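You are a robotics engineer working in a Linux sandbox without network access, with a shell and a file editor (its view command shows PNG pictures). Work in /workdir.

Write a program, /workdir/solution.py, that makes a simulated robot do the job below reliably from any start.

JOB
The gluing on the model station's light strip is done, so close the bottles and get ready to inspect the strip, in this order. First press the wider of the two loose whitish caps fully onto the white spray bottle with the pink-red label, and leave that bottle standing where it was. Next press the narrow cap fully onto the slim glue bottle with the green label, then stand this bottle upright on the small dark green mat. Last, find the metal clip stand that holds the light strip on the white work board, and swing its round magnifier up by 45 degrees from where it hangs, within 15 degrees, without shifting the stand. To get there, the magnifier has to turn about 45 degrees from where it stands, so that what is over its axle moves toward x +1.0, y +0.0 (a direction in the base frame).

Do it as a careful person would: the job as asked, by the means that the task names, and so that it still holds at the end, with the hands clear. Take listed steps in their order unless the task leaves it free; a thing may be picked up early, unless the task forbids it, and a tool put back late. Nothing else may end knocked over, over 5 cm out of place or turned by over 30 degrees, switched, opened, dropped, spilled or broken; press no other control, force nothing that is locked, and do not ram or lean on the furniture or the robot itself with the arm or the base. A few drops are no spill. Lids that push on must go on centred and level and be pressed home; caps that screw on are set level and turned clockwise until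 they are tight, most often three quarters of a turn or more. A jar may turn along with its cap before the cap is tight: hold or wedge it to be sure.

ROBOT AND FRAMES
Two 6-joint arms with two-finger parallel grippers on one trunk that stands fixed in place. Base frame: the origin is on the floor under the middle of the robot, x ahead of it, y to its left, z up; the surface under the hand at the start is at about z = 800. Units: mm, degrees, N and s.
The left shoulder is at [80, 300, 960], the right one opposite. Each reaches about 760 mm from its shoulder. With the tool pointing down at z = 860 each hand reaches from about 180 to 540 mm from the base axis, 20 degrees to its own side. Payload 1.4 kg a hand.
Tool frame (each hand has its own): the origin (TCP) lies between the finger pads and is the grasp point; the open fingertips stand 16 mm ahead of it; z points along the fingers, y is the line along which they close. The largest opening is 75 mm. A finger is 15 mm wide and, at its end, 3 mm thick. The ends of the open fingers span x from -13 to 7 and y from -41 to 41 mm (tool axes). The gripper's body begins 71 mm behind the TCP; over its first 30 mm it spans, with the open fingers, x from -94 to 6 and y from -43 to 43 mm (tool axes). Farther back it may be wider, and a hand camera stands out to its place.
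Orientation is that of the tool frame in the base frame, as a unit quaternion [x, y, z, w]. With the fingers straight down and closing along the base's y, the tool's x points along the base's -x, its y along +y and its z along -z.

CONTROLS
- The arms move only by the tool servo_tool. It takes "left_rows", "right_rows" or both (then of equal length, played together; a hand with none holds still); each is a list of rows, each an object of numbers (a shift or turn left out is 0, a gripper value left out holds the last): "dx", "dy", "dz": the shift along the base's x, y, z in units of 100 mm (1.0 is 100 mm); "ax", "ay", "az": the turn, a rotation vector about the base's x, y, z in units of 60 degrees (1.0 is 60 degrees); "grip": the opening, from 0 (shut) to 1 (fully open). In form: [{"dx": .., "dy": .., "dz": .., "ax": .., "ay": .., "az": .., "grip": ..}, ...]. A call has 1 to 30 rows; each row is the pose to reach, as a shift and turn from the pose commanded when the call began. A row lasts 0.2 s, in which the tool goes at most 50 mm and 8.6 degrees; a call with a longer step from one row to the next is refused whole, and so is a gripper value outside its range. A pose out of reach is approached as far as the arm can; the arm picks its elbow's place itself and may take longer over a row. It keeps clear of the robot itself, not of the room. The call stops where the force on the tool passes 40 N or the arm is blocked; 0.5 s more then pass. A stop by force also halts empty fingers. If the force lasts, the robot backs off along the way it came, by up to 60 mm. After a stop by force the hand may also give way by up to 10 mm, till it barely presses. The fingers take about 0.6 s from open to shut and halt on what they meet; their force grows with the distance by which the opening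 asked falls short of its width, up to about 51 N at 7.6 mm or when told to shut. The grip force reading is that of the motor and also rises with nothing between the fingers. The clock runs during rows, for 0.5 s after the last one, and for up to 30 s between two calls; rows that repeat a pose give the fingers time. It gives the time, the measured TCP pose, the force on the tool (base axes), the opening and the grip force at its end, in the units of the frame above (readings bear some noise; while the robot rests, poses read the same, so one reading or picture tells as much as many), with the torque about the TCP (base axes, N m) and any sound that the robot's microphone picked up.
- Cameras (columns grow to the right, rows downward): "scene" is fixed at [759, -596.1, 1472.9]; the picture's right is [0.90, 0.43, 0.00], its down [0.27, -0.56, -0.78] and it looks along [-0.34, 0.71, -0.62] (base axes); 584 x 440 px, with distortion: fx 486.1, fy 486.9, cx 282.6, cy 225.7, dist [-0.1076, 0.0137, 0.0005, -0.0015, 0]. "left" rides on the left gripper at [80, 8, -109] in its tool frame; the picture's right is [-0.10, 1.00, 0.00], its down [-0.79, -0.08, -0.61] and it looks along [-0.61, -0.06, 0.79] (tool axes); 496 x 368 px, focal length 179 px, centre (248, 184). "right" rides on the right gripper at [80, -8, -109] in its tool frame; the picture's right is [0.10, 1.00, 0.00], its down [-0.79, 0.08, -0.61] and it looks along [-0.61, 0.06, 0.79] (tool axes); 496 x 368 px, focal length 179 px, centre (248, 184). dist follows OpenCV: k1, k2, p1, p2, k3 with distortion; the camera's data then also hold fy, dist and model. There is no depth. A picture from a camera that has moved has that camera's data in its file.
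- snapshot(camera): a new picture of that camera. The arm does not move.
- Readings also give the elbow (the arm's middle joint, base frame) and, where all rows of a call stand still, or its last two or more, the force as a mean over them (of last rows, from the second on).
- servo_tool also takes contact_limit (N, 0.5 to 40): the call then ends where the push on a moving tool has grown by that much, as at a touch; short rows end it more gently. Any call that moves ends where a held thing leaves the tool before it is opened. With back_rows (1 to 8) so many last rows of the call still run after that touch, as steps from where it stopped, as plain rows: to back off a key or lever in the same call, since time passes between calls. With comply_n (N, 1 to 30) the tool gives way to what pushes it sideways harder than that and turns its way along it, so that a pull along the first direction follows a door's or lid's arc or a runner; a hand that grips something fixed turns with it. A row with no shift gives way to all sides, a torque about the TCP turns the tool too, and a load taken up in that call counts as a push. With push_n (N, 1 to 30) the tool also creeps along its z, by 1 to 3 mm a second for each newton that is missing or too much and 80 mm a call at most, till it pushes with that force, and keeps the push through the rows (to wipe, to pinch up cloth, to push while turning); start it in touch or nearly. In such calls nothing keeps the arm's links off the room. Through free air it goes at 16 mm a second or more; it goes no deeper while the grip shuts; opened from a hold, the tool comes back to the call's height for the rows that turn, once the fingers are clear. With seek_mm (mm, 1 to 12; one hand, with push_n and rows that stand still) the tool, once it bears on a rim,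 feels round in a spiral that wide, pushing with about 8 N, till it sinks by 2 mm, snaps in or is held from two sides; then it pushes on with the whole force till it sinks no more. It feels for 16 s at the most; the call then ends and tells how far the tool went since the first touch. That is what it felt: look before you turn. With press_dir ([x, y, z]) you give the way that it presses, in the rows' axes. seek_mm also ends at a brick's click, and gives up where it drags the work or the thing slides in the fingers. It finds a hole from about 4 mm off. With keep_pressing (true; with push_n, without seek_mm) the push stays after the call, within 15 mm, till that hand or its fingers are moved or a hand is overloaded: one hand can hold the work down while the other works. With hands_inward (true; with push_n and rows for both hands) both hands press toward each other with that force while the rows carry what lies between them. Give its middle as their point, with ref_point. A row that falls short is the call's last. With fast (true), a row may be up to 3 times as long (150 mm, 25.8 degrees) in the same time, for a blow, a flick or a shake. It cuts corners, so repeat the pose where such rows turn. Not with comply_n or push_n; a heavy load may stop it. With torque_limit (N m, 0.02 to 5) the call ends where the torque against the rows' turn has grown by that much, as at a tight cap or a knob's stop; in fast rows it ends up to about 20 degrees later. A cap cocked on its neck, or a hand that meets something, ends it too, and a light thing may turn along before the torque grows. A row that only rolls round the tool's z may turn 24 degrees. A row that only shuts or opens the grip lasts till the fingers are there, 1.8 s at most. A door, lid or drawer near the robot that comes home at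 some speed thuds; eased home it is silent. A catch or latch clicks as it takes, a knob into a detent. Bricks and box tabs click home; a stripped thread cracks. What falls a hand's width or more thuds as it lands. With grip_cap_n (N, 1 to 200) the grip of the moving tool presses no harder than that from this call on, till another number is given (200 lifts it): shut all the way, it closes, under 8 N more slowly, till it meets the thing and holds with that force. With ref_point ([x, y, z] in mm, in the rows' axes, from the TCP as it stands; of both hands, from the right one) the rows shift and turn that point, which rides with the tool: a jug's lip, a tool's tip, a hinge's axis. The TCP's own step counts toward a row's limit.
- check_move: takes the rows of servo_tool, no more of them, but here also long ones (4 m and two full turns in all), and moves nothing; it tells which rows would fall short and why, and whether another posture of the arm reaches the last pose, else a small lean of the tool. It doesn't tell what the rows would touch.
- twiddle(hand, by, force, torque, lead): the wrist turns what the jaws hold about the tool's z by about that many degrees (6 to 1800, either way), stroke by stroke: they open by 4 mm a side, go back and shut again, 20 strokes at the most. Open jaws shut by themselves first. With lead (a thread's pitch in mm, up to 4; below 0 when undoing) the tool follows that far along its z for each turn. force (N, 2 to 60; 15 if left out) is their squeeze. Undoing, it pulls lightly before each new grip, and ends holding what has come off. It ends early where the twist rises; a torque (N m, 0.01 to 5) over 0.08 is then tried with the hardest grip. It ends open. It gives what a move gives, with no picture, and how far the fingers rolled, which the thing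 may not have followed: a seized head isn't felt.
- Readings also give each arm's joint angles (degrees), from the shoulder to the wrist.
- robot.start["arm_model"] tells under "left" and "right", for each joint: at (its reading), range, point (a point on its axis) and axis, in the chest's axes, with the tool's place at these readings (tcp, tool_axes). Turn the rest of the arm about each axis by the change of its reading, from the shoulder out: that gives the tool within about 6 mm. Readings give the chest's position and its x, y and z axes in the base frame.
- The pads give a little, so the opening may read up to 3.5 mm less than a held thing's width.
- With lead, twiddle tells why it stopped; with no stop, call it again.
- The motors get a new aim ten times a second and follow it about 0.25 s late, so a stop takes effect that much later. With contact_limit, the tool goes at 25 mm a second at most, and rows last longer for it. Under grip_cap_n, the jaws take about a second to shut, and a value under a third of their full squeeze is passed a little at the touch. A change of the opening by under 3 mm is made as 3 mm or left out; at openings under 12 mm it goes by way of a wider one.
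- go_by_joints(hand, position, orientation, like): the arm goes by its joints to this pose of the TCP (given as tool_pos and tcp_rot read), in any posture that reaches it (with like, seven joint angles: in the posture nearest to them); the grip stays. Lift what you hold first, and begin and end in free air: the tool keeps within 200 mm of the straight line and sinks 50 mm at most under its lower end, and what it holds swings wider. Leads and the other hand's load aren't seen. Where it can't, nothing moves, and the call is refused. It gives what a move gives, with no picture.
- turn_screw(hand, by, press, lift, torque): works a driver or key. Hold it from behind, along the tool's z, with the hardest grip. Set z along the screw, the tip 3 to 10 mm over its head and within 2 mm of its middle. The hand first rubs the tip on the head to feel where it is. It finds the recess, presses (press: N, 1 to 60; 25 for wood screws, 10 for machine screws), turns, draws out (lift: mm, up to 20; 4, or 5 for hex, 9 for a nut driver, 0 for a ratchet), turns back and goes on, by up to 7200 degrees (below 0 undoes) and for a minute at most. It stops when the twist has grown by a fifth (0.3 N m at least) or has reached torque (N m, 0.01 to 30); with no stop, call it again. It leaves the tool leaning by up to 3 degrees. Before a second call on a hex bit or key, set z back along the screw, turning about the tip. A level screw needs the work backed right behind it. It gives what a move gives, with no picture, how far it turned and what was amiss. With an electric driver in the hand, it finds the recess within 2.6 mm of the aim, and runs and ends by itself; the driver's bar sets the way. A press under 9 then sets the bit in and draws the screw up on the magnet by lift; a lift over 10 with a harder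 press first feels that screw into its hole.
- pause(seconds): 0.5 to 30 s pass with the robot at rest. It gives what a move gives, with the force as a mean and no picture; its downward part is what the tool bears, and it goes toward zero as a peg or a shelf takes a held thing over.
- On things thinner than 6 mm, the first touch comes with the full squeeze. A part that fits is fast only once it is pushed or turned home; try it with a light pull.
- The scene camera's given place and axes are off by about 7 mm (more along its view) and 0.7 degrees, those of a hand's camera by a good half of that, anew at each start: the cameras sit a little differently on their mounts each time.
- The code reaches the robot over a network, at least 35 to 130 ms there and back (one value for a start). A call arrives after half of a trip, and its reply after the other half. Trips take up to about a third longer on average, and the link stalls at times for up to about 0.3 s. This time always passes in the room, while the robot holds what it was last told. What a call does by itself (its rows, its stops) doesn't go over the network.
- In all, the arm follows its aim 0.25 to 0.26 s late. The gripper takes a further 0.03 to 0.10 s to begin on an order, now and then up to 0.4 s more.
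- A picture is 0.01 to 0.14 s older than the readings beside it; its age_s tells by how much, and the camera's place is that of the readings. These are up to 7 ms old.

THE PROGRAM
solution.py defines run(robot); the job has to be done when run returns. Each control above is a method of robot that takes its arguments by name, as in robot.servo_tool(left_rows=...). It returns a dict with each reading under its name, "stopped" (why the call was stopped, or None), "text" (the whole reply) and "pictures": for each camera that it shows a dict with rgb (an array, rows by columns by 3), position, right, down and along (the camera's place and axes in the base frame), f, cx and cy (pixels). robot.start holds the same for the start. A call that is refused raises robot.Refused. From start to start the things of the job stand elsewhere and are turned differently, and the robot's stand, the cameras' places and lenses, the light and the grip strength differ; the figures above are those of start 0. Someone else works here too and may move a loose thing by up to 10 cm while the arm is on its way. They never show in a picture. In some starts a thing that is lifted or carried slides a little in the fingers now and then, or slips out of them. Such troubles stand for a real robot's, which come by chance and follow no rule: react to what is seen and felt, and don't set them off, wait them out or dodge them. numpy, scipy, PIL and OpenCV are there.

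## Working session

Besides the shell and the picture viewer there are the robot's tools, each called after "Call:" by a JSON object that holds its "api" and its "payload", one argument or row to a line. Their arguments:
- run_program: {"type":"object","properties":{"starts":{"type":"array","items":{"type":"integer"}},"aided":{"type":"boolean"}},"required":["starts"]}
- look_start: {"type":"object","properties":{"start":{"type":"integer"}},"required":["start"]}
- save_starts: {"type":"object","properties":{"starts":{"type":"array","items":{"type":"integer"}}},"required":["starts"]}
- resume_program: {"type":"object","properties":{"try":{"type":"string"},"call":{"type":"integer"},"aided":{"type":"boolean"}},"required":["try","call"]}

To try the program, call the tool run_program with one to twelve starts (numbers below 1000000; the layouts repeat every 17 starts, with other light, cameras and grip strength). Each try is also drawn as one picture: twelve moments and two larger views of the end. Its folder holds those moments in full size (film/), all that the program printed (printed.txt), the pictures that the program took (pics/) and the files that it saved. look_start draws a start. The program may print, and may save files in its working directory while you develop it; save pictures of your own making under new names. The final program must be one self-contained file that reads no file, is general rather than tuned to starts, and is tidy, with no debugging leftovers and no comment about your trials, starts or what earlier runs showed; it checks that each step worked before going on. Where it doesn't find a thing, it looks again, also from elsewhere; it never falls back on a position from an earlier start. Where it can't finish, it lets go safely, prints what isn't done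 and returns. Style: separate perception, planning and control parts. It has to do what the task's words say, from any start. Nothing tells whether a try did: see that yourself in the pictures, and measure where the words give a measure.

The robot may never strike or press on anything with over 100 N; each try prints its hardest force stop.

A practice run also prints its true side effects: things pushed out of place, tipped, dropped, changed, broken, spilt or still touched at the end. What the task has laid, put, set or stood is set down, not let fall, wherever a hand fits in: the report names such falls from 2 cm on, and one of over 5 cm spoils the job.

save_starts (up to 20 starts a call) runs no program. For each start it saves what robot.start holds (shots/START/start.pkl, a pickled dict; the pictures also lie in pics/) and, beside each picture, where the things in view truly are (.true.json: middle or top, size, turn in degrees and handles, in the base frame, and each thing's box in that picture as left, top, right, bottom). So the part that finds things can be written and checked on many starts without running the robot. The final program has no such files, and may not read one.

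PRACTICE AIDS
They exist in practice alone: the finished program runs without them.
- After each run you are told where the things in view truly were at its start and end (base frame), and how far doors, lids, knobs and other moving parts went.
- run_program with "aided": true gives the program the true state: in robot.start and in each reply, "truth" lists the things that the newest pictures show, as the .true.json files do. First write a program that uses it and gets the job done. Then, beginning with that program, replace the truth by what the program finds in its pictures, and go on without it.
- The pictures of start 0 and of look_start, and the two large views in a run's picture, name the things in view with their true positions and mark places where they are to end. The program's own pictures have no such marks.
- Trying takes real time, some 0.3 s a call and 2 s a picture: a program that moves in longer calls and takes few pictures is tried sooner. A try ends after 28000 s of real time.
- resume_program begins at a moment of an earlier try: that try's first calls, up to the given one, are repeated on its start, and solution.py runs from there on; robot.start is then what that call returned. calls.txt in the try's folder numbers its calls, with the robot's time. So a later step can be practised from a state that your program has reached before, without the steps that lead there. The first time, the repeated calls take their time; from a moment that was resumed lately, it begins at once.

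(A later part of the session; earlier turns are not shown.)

```bash
cd /workdir && sed -n '/plan capping/,$p' runs/015_start0/trace.txt | grep -v look_over/look | cut -c1-170 | sed 's/  */ /g'
```

```text
15 plan capping right 30
16 go left [ 310. 400. 1000.] yaw 20 pitch 20 miss [-0.7 0.8 0.2] rows 14 t 38.70
17 go right [368.2 -34.4 965. ] yaw 41 pitch 30 miss [ 0.4 0.3 -1.1] rows 16 t 42.60
18 plumb right spray bottle tilt [1.2 1.9] off [-1.9 -0.6 0.3]
19 go right [ 459.5 -133.5 965. ] yaw 23 pitch 30 miss [-0.6 -1.8 -0.3] rows 7 t 44.80
20 plumb right spray bottle tilt [1.2 0.2] off [-3. -0.3 0.2]
22 go right [ 508.7 -114.4 847.7] yaw 23 pitch 30 miss [-1.9 0.7 1.6] rows 7 t 48.20
23 fit wide cap [ 514.6 -107.6 793.3] err [14.6 2.4 -6.7] moved [ 2.2 5.2 -1.4] tilt 0.1 q 0.84 seen 1.00 d 150 close/pick/measure/look
24 slide right miss [ 0.7 -0.8 2.1]
25 fit wide cap [ 514.8 -105.8 793.2] err [14.8 4.2 -6.8] moved [ 0.2 1.8 -0.1] tilt 0.4 q 0.88 seen 1.00 d 139 close/pick/measure/look
26 slide right miss [-3. -0.7 -1.9]
27 fit wide cap [ 515.4 -105.9 793.5] err [15.4 4.1 -6.5] moved [ 0.5 -0.1 0.3] tilt 0.4 q 0.86 seen 1.00 d 135 close/pick/measure/look
28 slide right miss [-0.3 -0.7 0.7]
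29 fit wide cap [ 515.7 -107.1 793.6] err [15.7 2.9 -6.4] moved [ 0.3 -1.1 0.1] tilt 0.4 q 0.89 seen 1.00 d 133 close/pick/measure/look
30 shut right w 19.60 f 19.10
31 slide right miss [-0.7 -0.6 -2.9] wide cap [ 514.9 -108. 810.7] w 19.60 ([499.0, -111.0, 830.0], 1)
32 fit wide cap [ 514.7 -108.2 810.5] err [15.7 2.8 -5.5] moved [-0.3 -0.2 -0.2] tilt 1.2 q 0.87 seen 0.58 d 133 close/pick/look
33 go right [419.7 -22.2 965. ] yaw 38 pitch 30 miss [-2.5 1.1 -2.3] rows 18 t 61.70
34 plumb right spray bottle tilt [-0.6 0. ] off [-2.9 -0.5 0.4]
35 go right [421.8 -17.1 962.8] yaw 38 pitch 30 miss [-2.2 -1.2 -1.9] rows 2 t 62.90
36 fit wide cap [422.4 -16.1 935.9] err [13.4 2.9 -5.1] moved [ 0.1 -0. -0. ] tilt 0.8 q 0.79 seen 0.58 d 132 close/fit_cap/measure/look
36 fit spray bottle [424.4 -14.6 798.6] err [10.4 -0.6 -1.4] moved [-0.2 0.4 -0.2] tilt 0.2 q 0.77 seen 1.00 d 169 close/fit_cap/measure/look
36 plumb right spray bottle tilt [-0.2 0. ] off [-2.8 -0.6 0.4]
37 slide right miss [-1.7 0.5 1.2] wide cap [422. -13.9 929.7] w 19.60 ([409.0, -17.0, 949.0], 0)
38 fit wide cap [422.1 -14.2 929.6] err [13.1 2.8 -5.4] moved [ 0.1 -0.3 -0.1] tilt 3.0 q 0.71 seen 0.60 d 133 close/fit_cap/measure/look
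38 fit spray bottle [423.6 -14.2 798.4] err [ 9.6 -0.2 -1.6] moved [-0.2 0.1 -0.2] tilt 0.0 q 0.77 seen 0.96 d 166 close/fit_cap/measure/look
38 plumb right spray bottle tilt [-0. 0.] off [-2.8 -0.6 0.4]
39 slide right miss [-0.4 -1. -2.2] wide cap [423.1 -15.3 922.1] w 19.60 ([409.0, -17.0, 941.0], 1)
40 fit wide cap [423.5 -14.9 922. ] err [14.5 2.1 -5. ] moved [ 0.4 0.5 -0.1] tilt 2.0 q 0.73 seen 0.59 d 133 close/fit_cap/measure/look
40 fit spray bottle [424.2 -14.7 798.5] err [10.2 -0.7 -1.5] moved [ 0.7 -0.5 0.1] tilt 0.3 q 0.76 seen 0.92 d 163 close/fit_cap/measure/look
40 plumb right spray bottle tilt [-0.3 -0.2] off [-2.7 -0.6 0.4]
41 slide right miss [2.4 1.2 2.4] wide cap [426.3 -13.5 915.8] w 19.60 ([412.0, -15.0, 936.0], 1)
42 slide right miss [12.3 10.5 13.3] wide cap [437.5 -3.2 916. ] w 19.60 ([423.0, -6.0, 936.0], 5)
43 push 2.00 at [17.8 0.3 19.2] w 19.60 F [3.3 2.5 6.5] ([423.0, -6.0, 936.0], 5) ([420.0, -9.0, 854.0], 9)
44 push 4.00 at [15.5 0.4 18.3] w 19.60 F [0.6 0.4 8. ] ([421.0, -7.0, 935.0], 4) ([420.0, -9.0, 854.0], 8)
45 push 6.00 at [15.1 0.4 16.9] w 19.60 F [1.6 0.8 9.7] ([421.0, -8.0, 934.0], 4) ([420.0, -10.0, 854.0], 8)
46 !! close/press/push heard click stopped None
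46 push 8.00 at [15.6 0.3 15.2] w 19.40 F [ 0.1 -0.1 11. ] ([423.0, -6.0, 933.0], 5) ([420.0, -9.0, 854.0], 8)
47 push 10.00 at [15. 0. 13.7] w 19.40 F [-0.8 -0.6 13.4] ([422.0, -7.0, 932.0], 5) ([420.0, -9.0, 854.0], 8)
48 push 12.00 at [ 0.8 -0.9 -3.2] w 20.10 F [-1.2 -0.5 13.2] ([409.0, -18.0, 919.0], 70) ([417.0, -12.0, 853.0], 4)
49 push 8.00 at [19.5 -0.5 -0.7] w 20.10 F [-0.2 -0.1 8.5] ([420.0, -9.0, 920.0], 74) ([422.0, -7.0, 854.0], 11)
50 push 4.00 at [21. 0.2 0.3] w 20.10 F [1.7 1.2 4.3] ([421.0, -8.0, 920.0], 74) ([423.0, -7.0, 854.0], 11)
51 push 0.00 at [22.3 0.2 0.8] w 20.10 F [-3.2 -2.2 -0.9] ([421.0, -8.0, 920.0], 74) ([423.0, -7.0, 854.0], 12)
51 PRINT While trying to cap the spray bottle: the wide cap did not snap on.
52 go right [ 512.1 -108.8 838.5] yaw 22 pitch 30 miss [7.1 1.8 4.9] rows 16 t 88.30
53 slide right miss [ 2. -0. 2.] wide cap [ 526. -105.6 817.4] w 20.10 ([508.0, -109.0, 848.0], 46)
54 slide right miss [2.5 2.4 3.9] wide cap [ 526.8 -103. 816.3] w 20.10 ([510.0, -109.0, 847.0], 47)
55 slide right miss [4.5 1.5 6.2] wide cap [ 528.8 -103.9 815.7] w 20.10 ([511.0, -108.0, 846.0], 47)
56 slide right miss [6. 3.4 8.4] wide cap [ 530.7 -101.9 815. ] w 20.10 ([513.0, -107.0, 846.0], 48)
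57 slide right miss [ 7.5 2. 11.1] wide cap [ 532.2 -103.2 814.7] w 20.10 ([514.0, -107.0, 845.0], 48)
58 slide right miss [ 8.3 3.6 13.8] wide cap [ 533.3 -101.6 814.5] w 20.10 ([516.0, -107.0, 845.0], 48)
59 slide right miss [10.6 3.6 14.2] wide cap [ 535.7 -101.6 811.9] w 20.10 ([518.0, -107.0, 843.0], 49)
60 slide right miss [ 0.7 -0.1 0.5] wide cap [ 536.6 -101.7 810.9] w 20.10 ([518.0, -107.0, 841.0], 49)
62 slide right miss [-0.8 -1.4 -2.1]
63 go right [ 310. -400. 1000.] yaw -20 pitch 20 miss [0.6 0.1 0.7] rows 16 t 110.10
66 go left [450. 230. 990.] yaw -45 pitch 30 miss [-1.1 1.6 -1.5] rows 12 t 114.20
67 fit spray bottle [559.6 362.6 844. ] err [ 89.6 483.6 50. ] moved [-27.4 -1.7 44. ] tilt 11.1 q 0.38 seen 0.66 d 140 survey/look
67 fit glue bottle [471.1 139.3 795.8] err [-3.9 14.3 -4.2] moved [ 1.2 -3. -4.2] tilt 0.7 q 0.87 seen 1.00 d 271 survey/look
67 plumb left glue bottle tilt [ 0.7 -0.1] off [-0.2 2. -1.9]
69 go right [ 450. -230. 990.] yaw 45 pitch 30 miss [-2.1 -0.6 -1.3] rows 12 t 120.10
70 fit spray bottle [508.3 222.7 784.1] err [ 38.3 343.7 -9.9] moved [ 5.2 25.8 -15.9] tilt 0.8 q 0.27 seen 0.77 d 531 survey/look
70 fit glue bottle [480.7 117.4 798.3] err [ 5.7 -7.6 -1.7] moved [ 2.3 11.9 -1.7] tilt 6.7 q 0.74 seen 1.00 d 437 survey/look
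70 plumb right glue bottle tilt [-1. -6.6] off [-2.8 -0.8 0. ]
71 go left [ 310. 400. 1000.] yaw 20 pitch 20 miss [-0.1 1.2 -0.3] rows 13 t 124.90
72 go right [ 310. -400. 1000.] yaw -20 pitch 20 miss [-2.1 0.2 -1.3] rows 12 t 128.10
72 located spray bottle [423.7 -14.9 798.3] err [-46.3 106.1 4.3] support 0.00
72 located glue bottle [471.4 128.9 800. ] err [-3.6 3.9 0. ] support 1.40
72 located narrow cap [486.1 237.1 800. ] err [-3.9 7.1 0. ] support 1.26
72 located wide cap [ 551. -146.9 800. ] err [-6. -2.9 5. ] support 0.78
72 missing {'spray bottle'}
74 go left [290. 140. 990.] yaw -30 pitch 10 miss [-0.4 1.2 0. ] rows 12 t 139.50
75 fit spray bottle [466.9 141.6 810.9] err [ -3.1 262.6 16.9] moved [-6.6 1.4 10.9] tilt 1.1 q 0.63 seen 0.34 d 324 survey/look
75 fit glue bottle [472. 135.4 799.8] err [-3. 10.4 -0.2] moved [-1.6 3. -0.2] tilt 0.9 q 0.74 seen 0.34 d 347 survey/look
77 go right [ 290. -140. 990.] yaw 30 pitch 10 miss [-1.5 -0.8 -0.7] rows 12 t 145.10
78 fit spray bottle [ 438.5 -137.2 809.5] err [-31.5 -16.2 15.5] moved [-2.1 1.6 9.5] tilt 11.5 q 0.71 seen 0.64 d 290 survey/look
78 fit glue bottle [464.7 112.6 805.2] err [-10.3 -12.4 5.2] moved [-5.9 2.3 5.2] tilt 4.6 q 0.49 seen 0.58 d 433 survey/look
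79 go left [ 310. 400. 1000.] yaw 20 pitch 20 miss [ 0.4 0.9 -1.7] rows 12 t 149.70
80 go right [ 310. -400. 1000.] yaw -20 pitch 20 miss [-0.8 -1.3 -1.1] rows 12 t 152.80
80 located spray bottle [423.7 -14.9 798.3] err [-46.3 106.1 4.3] support 0.00
80 located glue bottle [471.6 126.4 800. ] err [-3.4 1.4 -0. ] support 1.72
80 located narrow cap [487.1 237.8 800. ] err [-2.9 7.8 0. ] support 1.78
80 located wide cap [ 541.7 -126.2 800. ] err [-15.3 17.8 5. ] support 1.51
80 missing {'spray bottle'}
82 go left [330. 340. 990.] yaw 10 pitch 20 miss [ 0.2 0.2 -1.1] rows 5 t 167.50
83 fit spray bottle [644.8 263.7 832.5] err [174.8 384.7 38.5] moved [18.7 0.7 32.5] tilt 10.1 q 0.55 seen 0.30 d 447 survey/look
83 fit glue bottle [464.4 136.2 792.1] err [-10.6 11.2 -7.9] moved [ 8.9 -6.5 -7.9] tilt 0.0 q 0.91 seen 1.00 d 312 survey/look
83 plumb left glue bottle tilt [ 0. -0.] off [-0.2 2. -1.9]
85 go right [ 330. -340. 990.] yaw -10 pitch 20 miss [-0.5 -1.8 -2.8] rows 5 t 171.40
86 fit spray bottle [ 543.9 -159.4 814. ] err [ 73.9 -38.4 20. ] moved [-15. -11.6 14. ] tilt 2.2 q 0.16 seen 1.00 d 351 survey/look
86 fit glue bottle [641.1 88.9 796.5] err [166.1 -36.1 -3.5] moved [12.2 10.1 -3.5] tilt 2.5 q 0.29 seen 1.00 d 425 survey/look
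87 go left [ 310. 400. 1000.] yaw 20 pitch 20 miss [-0.5 -0.4 -0.2] rows 5 t 174.20
88 go right [ 310. -400. 1000.] yaw -20 pitch 20 miss [-1.4 -1.1 0.6] rows 5 t 175.90
88 located spray bottle [423.7 -14.9 798.3] err [-46.3 106.1 4.3] support 0.00
88 located glue bottle [467.9 130.1 800. ] err [-7.1 5.1 0. ] support 2.29
88 located narrow cap [484. 238.5 800. ] err [-6. 8.5 0. ] support 2.31
88 located wide cap [ 541.2 -127.2 800. ] err [-15.8 16.8 5. ] support 1.70
88 missing {'spray bottle'}
90 go left [340. 200. 990.] yaw -20 pitch 20 miss [ 2.1 -0.3 -1. ] rows 10 t 196.00
91 fit spray bottle [545.8 105.5 711.7] err [ 75.8 226.5 -82.3] moved [ 71.4 -33.2 -88.3] tilt 1.7 q 0.72 seen 1.00 d 441 survey/look
91 fit glue bottle [470. 139.7 797.2] err [-5. 14.7 -2.8] moved [ 2.7 1.2 -2.8] tilt 1.3 q 0.89 seen 1.00 d 334 survey/look
91 plumb left glue bottle tilt [-0.2 -1.2] off [-0.9 1.2 -1.4]
93 go right [ 340. -200. 990.] yaw 20 pitch 20 miss [-0.2 0.7 -0.8] rows 10 t 201.30
94 fit spray bottle [541. 209.8 772.2] err [ 71. 330.8 -21.8] moved [ 32.9 51.7 -27.8] tilt 0.3 q 0.27 seen 0.83 d 507 survey/look
94 fit glue bottle [479.6 118.4 794.3] err [ 4.6 -6.6 -5.7] moved [ 8.1 13.6 -5.7] tilt 2.2 q 0.62 seen 1.00 d 422 survey/look
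94 plumb right glue bottle tilt [-0.3 -2.2] off [-3. 0. 1.2]
95 go left [ 310. 400. 1000.] yaw 20 pitch 20 miss [-0.5 -1.7 -0.1] rows 10 t 205.70
96 go right [ 310. -400. 1000.] yaw -20 pitch 20 miss [-2.7 -1.3 -1.6] rows 10 t 208.30
96 located spray bottle [423.7 -14.9 798.3] err [-46.3 106.1 4.3] support 0.00
96 located glue bottle [470.2 127.5 800. ] err [-4.8 2.5 0. ] support 3.16
96 located narrow cap [485. 237.8 800. ] err [-5. 7.8 0. ] support 2.86
96 located wide cap [ 539.3 -124. 800. ] err [-17.7 20. 5. ] support 2.20
96 missing {'spray bottle'}
96 PRINT While trying to cap the spray bottle: could not find the spray bottle.
99 go left [450. 230. 990.] yaw -45 pitch 30 miss [ 0.4 2. -0.8] rows 12 t 233.40
100 fit spray bottle [515.1 65.2 717.5] err [ 45.1 186.2 -76.5] moved [ 31.9 -68. -82.5] tilt 4.2 q 0.67 seen 1.00 d 369 survey/look
100 fit glue bottle [476.9 131.1 799.2] err [ 1.9 6.1 -0.8] moved [ 0.8 -1.8 -0.8] tilt 0.4 q 0.85 seen 1.00 d 278 survey/look
100 plumb left spray bottle tilt [-2. 3.7] off [-0.5 1.5 -1.5]
102 go right [ 450. -230. 990.] yaw 45 pitch 30 miss [-1.2 0.6 -1.2] rows 12 t 239.10
103 fit spray bottle [517.6 228.7 732.6] err [ 47.6 349.7 -61.4] moved [ 30.9 120.7 -67.4] tilt 10.2 q 0.64 seen 1.00 d 551 survey/look
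103 fit glue bottle [485.7 111.6 796.7] err [ 10.7 -13.4 -3.3] moved [ 1.9 8.9 -3.3] tilt 5.7 q 0.70 seen 1.00 d 436 survey/look
103 plumb right glue bottle tilt [-0.5 -5.7] off [-3.1 -0.2 0.5]
104 go left [ 310. 400. 1000.] yaw 20 pitch 20 miss [-0.4 -0.2 -0.7] rows 13 t 243.90
105 go right [ 310. -400. 1000.] yaw -20 pitch 20 miss [ 0.3 0.3 -0. ] rows 13 t 247.20
105 located spray bottle [423.7 -14.9 798.3] err [-46.3 106.1 4.3] support 0.00
105 located glue bottle [473.4 123.9 800. ] err [-1.6 -1.1 0. ] support 1.39
105 located narrow cap [486.7 234.9 800. ] err [-3.3 4.9 -0. ] support 1.22
105 located wide cap [ 551.8 -144.5 800. ] err [-5.2 -0.5 5. ] support 0.85
105 missing {'spray bottle'}
107 go left [290. 140. 990.] yaw -30 pitch 10 miss [ 0.1 -0.1 -0.2] rows 12 t 258.80
108 fit spray bottle [507.5 127.2 766.3] err [ 37.5 248.2 -27.7] moved [ 34.1 -11.1 -33.7] tilt 4.7 q 0.63 seen 0.36 d 381 survey/look
108 fit glue bottle [470.7 133. 801.2] err [-4.3 8. 1.2] moved [-3. 2.7 1.2] tilt 0.1 q 0.71 seen 0.35 d 345 survey/look
110 go right [ 290. -140. 990.] yaw 30 pitch 10 miss [ 0.1 -0.9 0.6] rows 12 t 264.50
111 fit spray bottle [ 440.6 -140. 811.5] err [-29.4 -19. 17.5] moved [-1.9 -1.3 11.5] tilt 11.5 q 0.71 seen 0.63 d 289 survey/look
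111 fit glue bottle [467.5 107.9 807.6] err [ -7.5 -17.1 7.6] moved [-10.4 -3.2 7.6] tilt 5.2 q 0.60 seen 0.62 d 430 survey/look
112 go left [ 310. 400. 1000.] yaw 20 pitch 20 miss [-1.9 0.7 -1.1] rows 12 t 269.10
113 go right [ 310. -400. 1000.] yaw -20 pitch 20 miss [ 1. -2. -1.1] rows 12 t 272.20
113 located spray bottle [423.7 -14.9 798.3] err [-46.3 106.1 4.3] support 0.00
113 located glue bottle [474.2 122.6 800. ] err [-0.8 -2.4 0. ] support 1.72
113 located narrow cap [486.9 235.1 800. ] err [-3.1 5.1 0. ] support 1.75
113 located wide cap [ 539.5 -125.1 800. ] err [-17.5 18.9 5. ] support 1.37
113 missing {'spray bottle'}
115 go left [330. 340. 990.] yaw 10 pitch 20 miss [-0.4 -1.5 -2.3] rows 5 t 287.00
116 fit spray bottle [666.4 259. 820.3] err [196.4 380. 26.3] moved [33.6 -2.4 20.3] tilt 10.4 q 0.66 seen 0.34 d 470 survey/look
116 fit glue bottle [466.7 134.9 795.4] err [-8.3 9.9 -4.6] moved [ 5.8 -4.1 -4.6] tilt 1.0 q 0.91 seen 1.00 d 312 survey/look
116 plumb left glue bottle tilt [-0.8 0.6] off [-0.5 1.5 -1.6]
118 go right [ 330. -340. 990.] yaw -10 pitch 20 miss [ 0.6 -0.1 -0.9] rows 5 t 290.80
119 fit spray bottle [ 673.8 -269.1 778.5] err [ 203.8 -148.1 -15.5] moved [ 37.7 6. -21.5] tilt 0.3 q 0.19 seen 0.71 d 488 survey/look
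119 fit glue bottle [ 422.7 -154. 813.8] err [ -52.3 -279. 13.8] moved [-15.1 -9.3 13.8] tilt 4.8 q 0.22 seen 1.00 d 258 survey/look
120 go left [ 310. 400. 1000.] yaw 20 pitch 20 miss [0.1 0.9 1.3] rows 5 t 293.60
121 go right [ 310. -400. 1000.] yaw -20 pitch 20 miss [ 0.4 -2.1 -0.5] rows 5 t 295.30
121 located spray bottle [423.7 -14.9 798.3] err [-46.3 106.1 4.3] support 0.00
121 located glue bottle [471.2 126.2 800. ] err [-3.8 1.2 0. ] support 2.27
121 located narrow cap [484.7 235.9 800. ] err [-5.3 5.9 0. ] support 2.28
121 located wide cap [ 536.9 -121.2 800. ] err [-20.1 22.8 5. ] support 1.65
121 missing {'spray bottle'}
123 go left [340. 200. 990.] yaw -20 pitch 20 miss [ 1.9 -0.6 -1.2] rows 10 t 315.30
124 fit spray bottle [546.8 97.6 714.5] err [ 76.8 218.6 -79.5] moved [ 72.3 -35.5 -85.5] tilt 3.5 q 0.67 seen 1.00 d 442 survey/look
124 fit glue bottle [469.9 134. 799.6] err [-5.1 9. -0.4] moved [ 2.6 -0.7 -0.4] tilt 1.2 q 0.86 seen 1.00 d 334 survey/look
124 plumb left spray bottle tilt [-3.2 1.3] off [-0.3 1.5 -1.8]
126 go right [ 340. -200. 990.] yaw 20 pitch 20 miss [ 0.6 -1.6 -1.2] rows 10 t 320.70
127 fit spray bottle [546. 208.3 772.1] err [ 76. 329.3 -21.9] moved [ 38. 55.6 -27.9] tilt 1.1 q 0.30 seen 0.81 d 509 survey/look
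127 fit glue bottle [485.3 118.3 792.1] err [10.3 -6.7 -7.9] moved [ 9. 13. -7.9] tilt 0.7 q 0.64 seen 1.00 d 428 survey/look
127 plumb right glue bottle tilt [ 0. -0.7] off [-3.1 0. 0.7]
128 go left [ 310. 400. 1000.] yaw 20 pitch 20 miss [-0.3 1.4 0.2] rows 10 t 325.00
129 go right [ 310. -400. 1000.] yaw -20 pitch 20 miss [-1.3 -1.3 -0.3] rows 10 t 327.70
129 located spray bottle [423.7 -14.9 798.3] err [-46.3 106.1 4.3] support 0.00
129 located glue bottle [471.5 124.9 800. ] err [-3.5 -0.1 0. ] support 3.14
129 located narrow cap [484.8 236. 800. ] err [-5.2 6. 0. ] support 2.85
129 located wide cap [ 534.8 -118.6 800. ] err [-22.2 25.4 5. ] support 2.17
129 missing {'spray bottle'}
129 PRINT While trying to cap the spray bottle: could not find the spray bottle.
132 go left [450. 230. 990.] yaw -45 pitch 30 miss [-0.8 0.6 -1.8] rows 12 t 352.80
133 fit spray bottle [508.3 72.7 719.2] err [ 38.3 193.7 -74.8] moved [ 30.1 -65.6 -80.8] tilt 4.5 q 0.67 seen 1.00 d 359 survey/look
133 fit glue bottle [472. 135.9 799.7] err [-3. 10.9 -0.3] moved [ 0.7 -2. -0.3] tilt 1.3 q 0.81 seen 1.00 d 270 survey/look
133 plumb left spray bottle tilt [-1.7 4.1] off [-0.1 1.8 -2.3]
135 go right [ 450. -230. 990.] yaw 45 pitch 30 miss [-1.2 -0.4 -1.6] rows 12 t 358.40
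136 fit spray bottle [508.8 197.9 796.9] err [ 38.8 318.9 2.9] moved [ 2.6 10.3 -3.1] tilt 15.1 q 0.38 seen 0.52 d 516 survey/look
136 fit glue bottle [486.7 113.2 796.2] err [ 11.7 -11.8 -3.8] moved [ 2.9 10.5 -3.8] tilt 5.7 q 0.72 seen 1.00 d 438 survey/look
136 plumb right glue bottle tilt [-1.2 -5.5] off [-3.2 0.1 0.7]
137 go left [ 310. 400. 1000.] yaw 20 pitch 20 miss [-0.1 0.1 0.4] rows 13 t 363.30
138 go right [ 310. -400. 1000.] yaw -20 pitch 20 miss [-0.9 -0.6 1.3] rows 13 t 366.50
138 located spray bottle [423.7 -14.9 798.3] err [-46.3 106.1 4.3] support 0.00
138 located glue bottle [471.6 123.9 800. ] err [-3.4 -1.1 0. ] support 1.40
138 located narrow cap [485. 236.8 800. ] err [-5. 6.8 -0. ] support 1.24
138 located wide cap [ 552.6 -147.9 800. ] err [-4.4 -3.9 5. ] support 0.81
138 missing {'spray bottle'}
140 go left [290. 140. 990.] yaw -30 pitch 10 miss [-1.2 0.9 -1.3] rows 12 t 377.80
141 fit spray bottle [509.5 129. 761.8] err [ 39.5 250. -32.2] moved [ 40. -11.2 -38.2] tilt 5.2 q 0.67 seen 0.35 d 385 survey/look
141 fit glue bottle [469.6 135.2 800.5] err [-5.4 10.2 0.5] moved [-0.4 3.2 0.5] tilt 0.9 q 0.74 seen 0.34 d 345 survey/look
143 go right [ 290. -140. 990.] yaw 30 pitch 10 miss [-0. -3.1 0.2] rows 12 t 383.40
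144 fit spray bottle [ 441.4 -142.5 813.7] err [-28.6 -21.5 19.7] moved [-3. -1.9 13.7] tilt 12.1 q 0.76 seen 0.61 d 288 survey/look
144 fit glue bottle [ 460.2 -129.5 808.1] err [ -14.8 -254.5 8.1] moved [-1.4 1.1 8.1] tilt 2.7 q 0.52 seen 0.60 d 323 survey/look
145 go left [ 310. 400. 1000.] yaw 20 pitch 20 miss [-1.2 1.2 -1.4] rows 12 t 388.10
146 go right [ 310. -400. 1000.] yaw -20 pitch 20 miss [-1.1 -0.9 -0.4] rows 12 t 391.20
146 located spray bottle [423.7 -14.9 798.3] err [-46.3 106.1 4.3] support 0.00
146 located glue bottle [472.8 122.3 800. ] err [-2.2 -2.7 0. ] support 1.72
146 located narrow cap [486.3 237. 800. ] err [-3.7 7. -0. ] support 1.75
146 located wide cap [ 521.2 -107.3 800. ] err [-35.8 36.7 5. ] support 1.06
146 missing {'spray bottle'}
148 go left [330. 340. 990.] yaw 10 pitch 20 miss [-1.1 0.6 -2.5] rows 5 t 406.10
149 fit spray bottle [665.1 258.2 818.1] err [195.1 379.2 24.1] moved [-10.7 -6.2 18.1] tilt 10.0 q 0.63 seen 0.32 d 473 survey/look
149 fit glue bottle [460.9 135.1 792.1] err [-14.1 10.1 -7.9] moved [ 9.1 -7.6 -7.9] tilt 1.0 q 0.88 seen 1.00 d 310 survey/look
149 plumb left glue bottle tilt [-0.7 0.8] off [-0.1 1.9 -2.2]
151 go right [ 330. -340. 990.] yaw -10 pitch 20 miss [-0. -0.1 -2.9] rows 5 t 410.00
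152 fit spray bottle [ 682.2 -267.2 773.8] err [ 212.2 -146.2 -20.2] moved [ 40.6 7.5 -26.2] tilt 2.0 q 0.25 seen 0.66 d 496 survey/look
152 fit glue bottle [641.4 74. 795.9] err [166.4 -51. -4.1] moved [14.9 11.9 -4.1] tilt 3.4 q 0.26 seen 1.00 d 426 survey/look
153 go left [ 310. 400. 1000.] yaw 20 pitch 20 miss [-1.5 -0.5 -1.2] rows 5 t 412.90
154 go right [ 310. -400. 1000.] yaw -20 pitch 20 miss [-0.7 0.1 2.2] rows 5 t 414.60
154 located spray bottle [423.7 -14.9 798.3] err [-46.3 106.1 4.3] support 0.00
154 located glue bottle [468.8 132.1 800. ] err [-6.2 7.1 0. ] support 2.13
154 located narrow cap [482.5 238.2 800. ] err [-7.5 8.2 -0. ] support 2.30
154 located wide cap [ 519.2 -104.1 800. ] err [-37.8 39.9 5. ] support 1.40
154 missing {'spray bottle'}
156 go left [340. 200. 990.] yaw -20 pitch 20 miss [ 1.3 -0.7 -1.4] rows 10 t 434.10
157 fit spray bottle [544.3 103. 711.7] err [ 74.3 224. -82.3] moved [ 71.7 -33.8 -88.3] tilt 2.4 q 0.68 seen 1.00 d 441 survey/look
157 fit glue bottle [469. 137.5 796.4] err [-6. 12.5 -3.6] moved [ 5.5 -1. -3.6] tilt 1.0 q 0.87 seen 1.00 d 335 survey/look
157 plumb left glue bottle tilt [-0.5 -0.9] off [-0.3 1.5 -2. ]
159 go right [ 340. -200. 990.] yaw 20 pitch 20 miss [-1.3 -0.1 -0.5] rows 10 t 439.40
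160 fit spray bottle [552.5 206.6 769.8] err [ 82.5 327.6 -24.2] moved [ 36.3 48.5 -30.2] tilt 0.9 q 0.35 seen 0.64 d 516 survey/look
160 fit glue bottle [487.1 112.4 794.1] err [ 12.1 -12.6 -5.9] moved [10.7 14.8 -5.9] tilt 3.4 q 0.69 seen 1.00 d 425 survey/look
160 plumb right glue bottle tilt [-1.8 -2.8] off [-3.1 0.2 0.7]
161 go left [ 310. 400. 1000.] yaw 20 pitch 20 miss [-1.5 -0.1 -2.4] rows 10 t 443.80
162 go right [ 310. -400. 1000.] yaw -20 pitch 20 miss [-0.7 0.5 -2.4] rows 10 t 446.50
162 located spray bottle [423.7 -14.9 798.3] err [-46.3 106.1 4.3] support 0.00
162 located glue bottle [469.4 128.6 800. ] err [-5.6 3.6 0. ] support 3.00
162 located narrow cap [482.7 238.1 800. ] err [-7.3 8.1 -0. ] support 2.84
162 located wide cap [ 521.7 -105.6 800. ] err [-35.3 38.4 5. ] support 1.91
162 missing {'spray bottle'}
162 PRINT While trying to cap the spray bottle: could not find the spray bottle.
165 go left [450. 230. 990.] yaw -45 pitch 30 miss [-1. -0.7 -0.2] rows 12 t 471.90
166 fit spray bottle [508.4 74.4 719.5] err [ 38.4 195.4 -74.5] moved [ 30.2 -62.2 -80.5] tilt 2.4 q 0.69 seen 1.00 d 359 survey/look
166 fit glue bottle [471.9 136.5 800.2] err [-3.1 11.5 0.2] moved [-0.8 0.1 0.2] tilt 1.2 q 0.86 seen 1.00 d 269 survey/look
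166 plumb left glue bottle tilt [-0.5 1.1] off [-0.3 1.5 -2.1]
168 go right [ 450. -230. 990.] yaw 45 pitch 30 miss [-0.6 -2.1 -0.5] rows 12 t 477.50
169 fit spray bottle [520.4 242.7 723.2] err [ 50.4 363.7 -70.8] moved [ 17.5 66.7 -76.8] tilt 8.3 q 0.64 seen 1.00 d 570 survey/look
169 fit glue bottle [484.7 108.1 796.2] err [ 9.7 -16.9 -3.8] moved [ 3.7 13.6 -3.8] tilt 4.8 q 0.69 seen 1.00 d 436 survey/look
169 plumb right spray bottle tilt [-1.8 -8.1] off [-3.1 0.4 0.7]
170 go left [ 310. 400. 1000.] yaw 20 pitch 20 miss [ 0.2 -1.9 -0.4] rows 13 t 482.30
171 go right [ 310. -400. 1000.] yaw -20 pitch 20 miss [-0.2 0.6 -0.7] rows 12 t 485.40
171 located spray bottle [423.7 -14.9 798.3] err [-46.3 106.1 4.3] support 0.00
171 located glue bottle [472.2 122.5 800. ] err [-2.8 -2.5 0. ] support 1.39
171 located narrow cap [485.9 236. 800. ] err [-4.1 6. -0. ] support 1.22
171 located wide cap [ 550.9 -145.5 800. ] err [-6.1 -1.5 5. ] support 0.90
171 missing {'spray bottle'}
173 go left [290. 140. 990.] yaw -30 pitch 10 miss [-1.4 -0.2 -0.6] rows 12 t 496.80
174 fit spray bottle [508.3 126.2 764.2] err [ 38.3 247.2 -29.8] moved [ 38.8 -14. -35.8] tilt 5.1 q 0.71 seen 0.35 d 384 survey/look
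174 fit glue bottle [467.4 133. 803.9] err [-7.6 8. 3.9] moved [-0.7 3.1 3.9] tilt 0.8 q 0.79 seen 0.35 d 342 survey/look
176 go right [ 290. -140. 990.] yaw 30 pitch 10 miss [ 0.4 -3.5 0.1] rows 12 t 502.40
177 fit spray bottle [ 441. -143.3 813.8] err [-29. -22.3 19.8] moved [-3.3 -2.7 13.8] tilt 12.2 q 0.77 seen 0.61 d 287 survey/look
177 fit glue bottle [ 468.4 -127.9 798.9] err [ -6.6 -252.9 -1.1] moved [ 2.9 0.8 -1.1] tilt 1.4 q 0.52 seen 0.61 d 336 survey/look
178 go left [ 310. 400. 1000.] yaw 20 pitch 20 miss [ 0.8 -0.2 -0.9] rows 12 t 507.20
179 go right [ 310. -400. 1000.] yaw -20 pitch 20 miss [-0.9 -1.8 -1.1] rows 12 t 510.20
179 located spray bottle [423.7 -14.9 798.3] err [-46.3 106.1 4.3] support 0.00
179 located glue bottle [473. 121.1 800. ] err [-2. -3.9 0. ] support 1.75
179 located narrow cap [486.4 235.8 800. ] err [-3.6 5.8 -0. ] support 1.74
179 located wide cap [ 535.1 -126.5 800. ] err [-21.9 17.5 5. ] support 1.53
179 missing {'spray bottle'}
181 go left [330. 340. 990.] yaw 10 pitch 20 miss [ 0.2 0.6 -1.5] rows 5 t 525.00
182 fit spray bottle [671.2 256.1 817. ] err [201.2 377.1 23. ] moved [-4.5 -8.3 17. ] tilt 10.5 q 0.57 seen 0.33 d 478 survey/look
182 fit glue bottle [463.2 133.9 794.2] err [-11.8 8.9 -5.8] moved [ 5.9 -5.2 -5.8] tilt 1.0 q 0.90 seen 1.00 d 309 survey/look
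182 plumb left glue bottle tilt [-0.7 0.7] off [-0.3 1.6 -2. ]
184 go right [ 330. -340. 990.] yaw -10 pitch 20 miss [ 0.2 1.8 -2. ] rows 5 t 528.90
185 fit spray bottle [ 624.3 -272. 809.1] err [ 154.3 -151. 15.1] moved [-6. 5.4 9.1] tilt 4.7 q 0.19 seen 0.77 d 432 survey/look
185 fit glue bottle [ 408.7 -170.1 832.6] err [ -66.3 -295.1 32.6] moved [-25.5 -18.3 32.6] tilt 2.7 q 0.21 seen 1.00 d 236 survey/look
186 go left [ 310. 400. 1000.] yaw 20 pitch 20 miss [ 0.1 -0.7 1.2] rows 5 t 531.70
187 go right [ 310. -400. 1000.] yaw -20 pitch 20 miss [-1.2 -0.3 1. ] rows 5 t 533.30
187 located spray bottle [423.7 -14.9 798.3] err [-46.3 106.1 4.3] support 0.00
187 located glue bottle [469.4 130.2 800. ] err [-5.6 5.2 0. ] support 2.14
187 located narrow cap [483.5 236.3 800. ] err [-6.5 6.3 -0. ] support 2.30
187 located wide cap [ 534.2 -125. 800. ] err [-22.8 19. 5. ] support 1.59
187 missing {'spray bottle'}
189 go left [340. 200. 990.] yaw -20 pitch 20 miss [ 1.7 -1. -1.4] rows 10 t 553.40
190 fit spray bottle [547.9 100.2 710.7] err [ 77.9 221.2 -83.3] moved [ 73.5 -34.8 -89.3] tilt 3.3 q 0.68 seen 1.00 d 444 survey/look
190 fit glue bottle [470.6 135.4 796.6] err [-4.4 10.4 -3.4] moved [ 5.3 -1.1 -3.4] tilt 1.0 q 0.87 seen 1.00 d 336 survey/look
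190 plumb left spray bottle tilt [-3.3 0.1] off [-0.3 1.2 -2. ]
192 go right [ 340. -200. 990.] yaw 20 pitch 20 miss [-0.8 1.1 -0.6] rows 10 t 558.70
193 fit spray bottle [ 477.8 -128. 759.2] err [ 7.8 -7. -34.8] moved [ 35.1 18.3 -40.8] tilt 6.7 q 0.43 seen 1.00 d 343 survey/look
193 fit glue bottle [489. 110.8 791.8] err [ 14. -14.2 -8.2] moved [10.1 13.5 -8.2] tilt 2.6 q 0.68 seen 1.00 d 428 survey/look
193 plumb right glue bottle tilt [-1.5 -2.1] off [-3. 0.4 0.7]
194 go left [ 310. 400. 1000.] yaw 20 pitch 20 miss [ 0.9 -0.9 -1.8] rows 10 t 563.00
195 go right [ 310. -400. 1000.] yaw -20 pitch 20 miss [-1.8 1.2 -1.5] rows 10 t 565.60
195 located spray bottle [423.7 -14.9 798.3] err [-46.3 106.1 4.3] support 0.00
195 located glue bottle [469.5 126.9 800. ] err [-5.5 1.9 0. ] support 3.01
195 located narrow cap [483.5 236.2 800. ] err [-6.5 6.2 0. ] support 2.84
195 located wide cap [ 533. -121.7 800. ] err [-24. 22.3 5. ] support 2.12
195 missing {'spray bottle'}
195 PRINT While trying to cap the spray bottle: could not find the spray bottle.
195 PRINT Not done: cap the spray bottle; cap the glue bottle; stand the glue bottle on the mat; swing the magnifier up
195 cpu 291.47 time 565.60
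```

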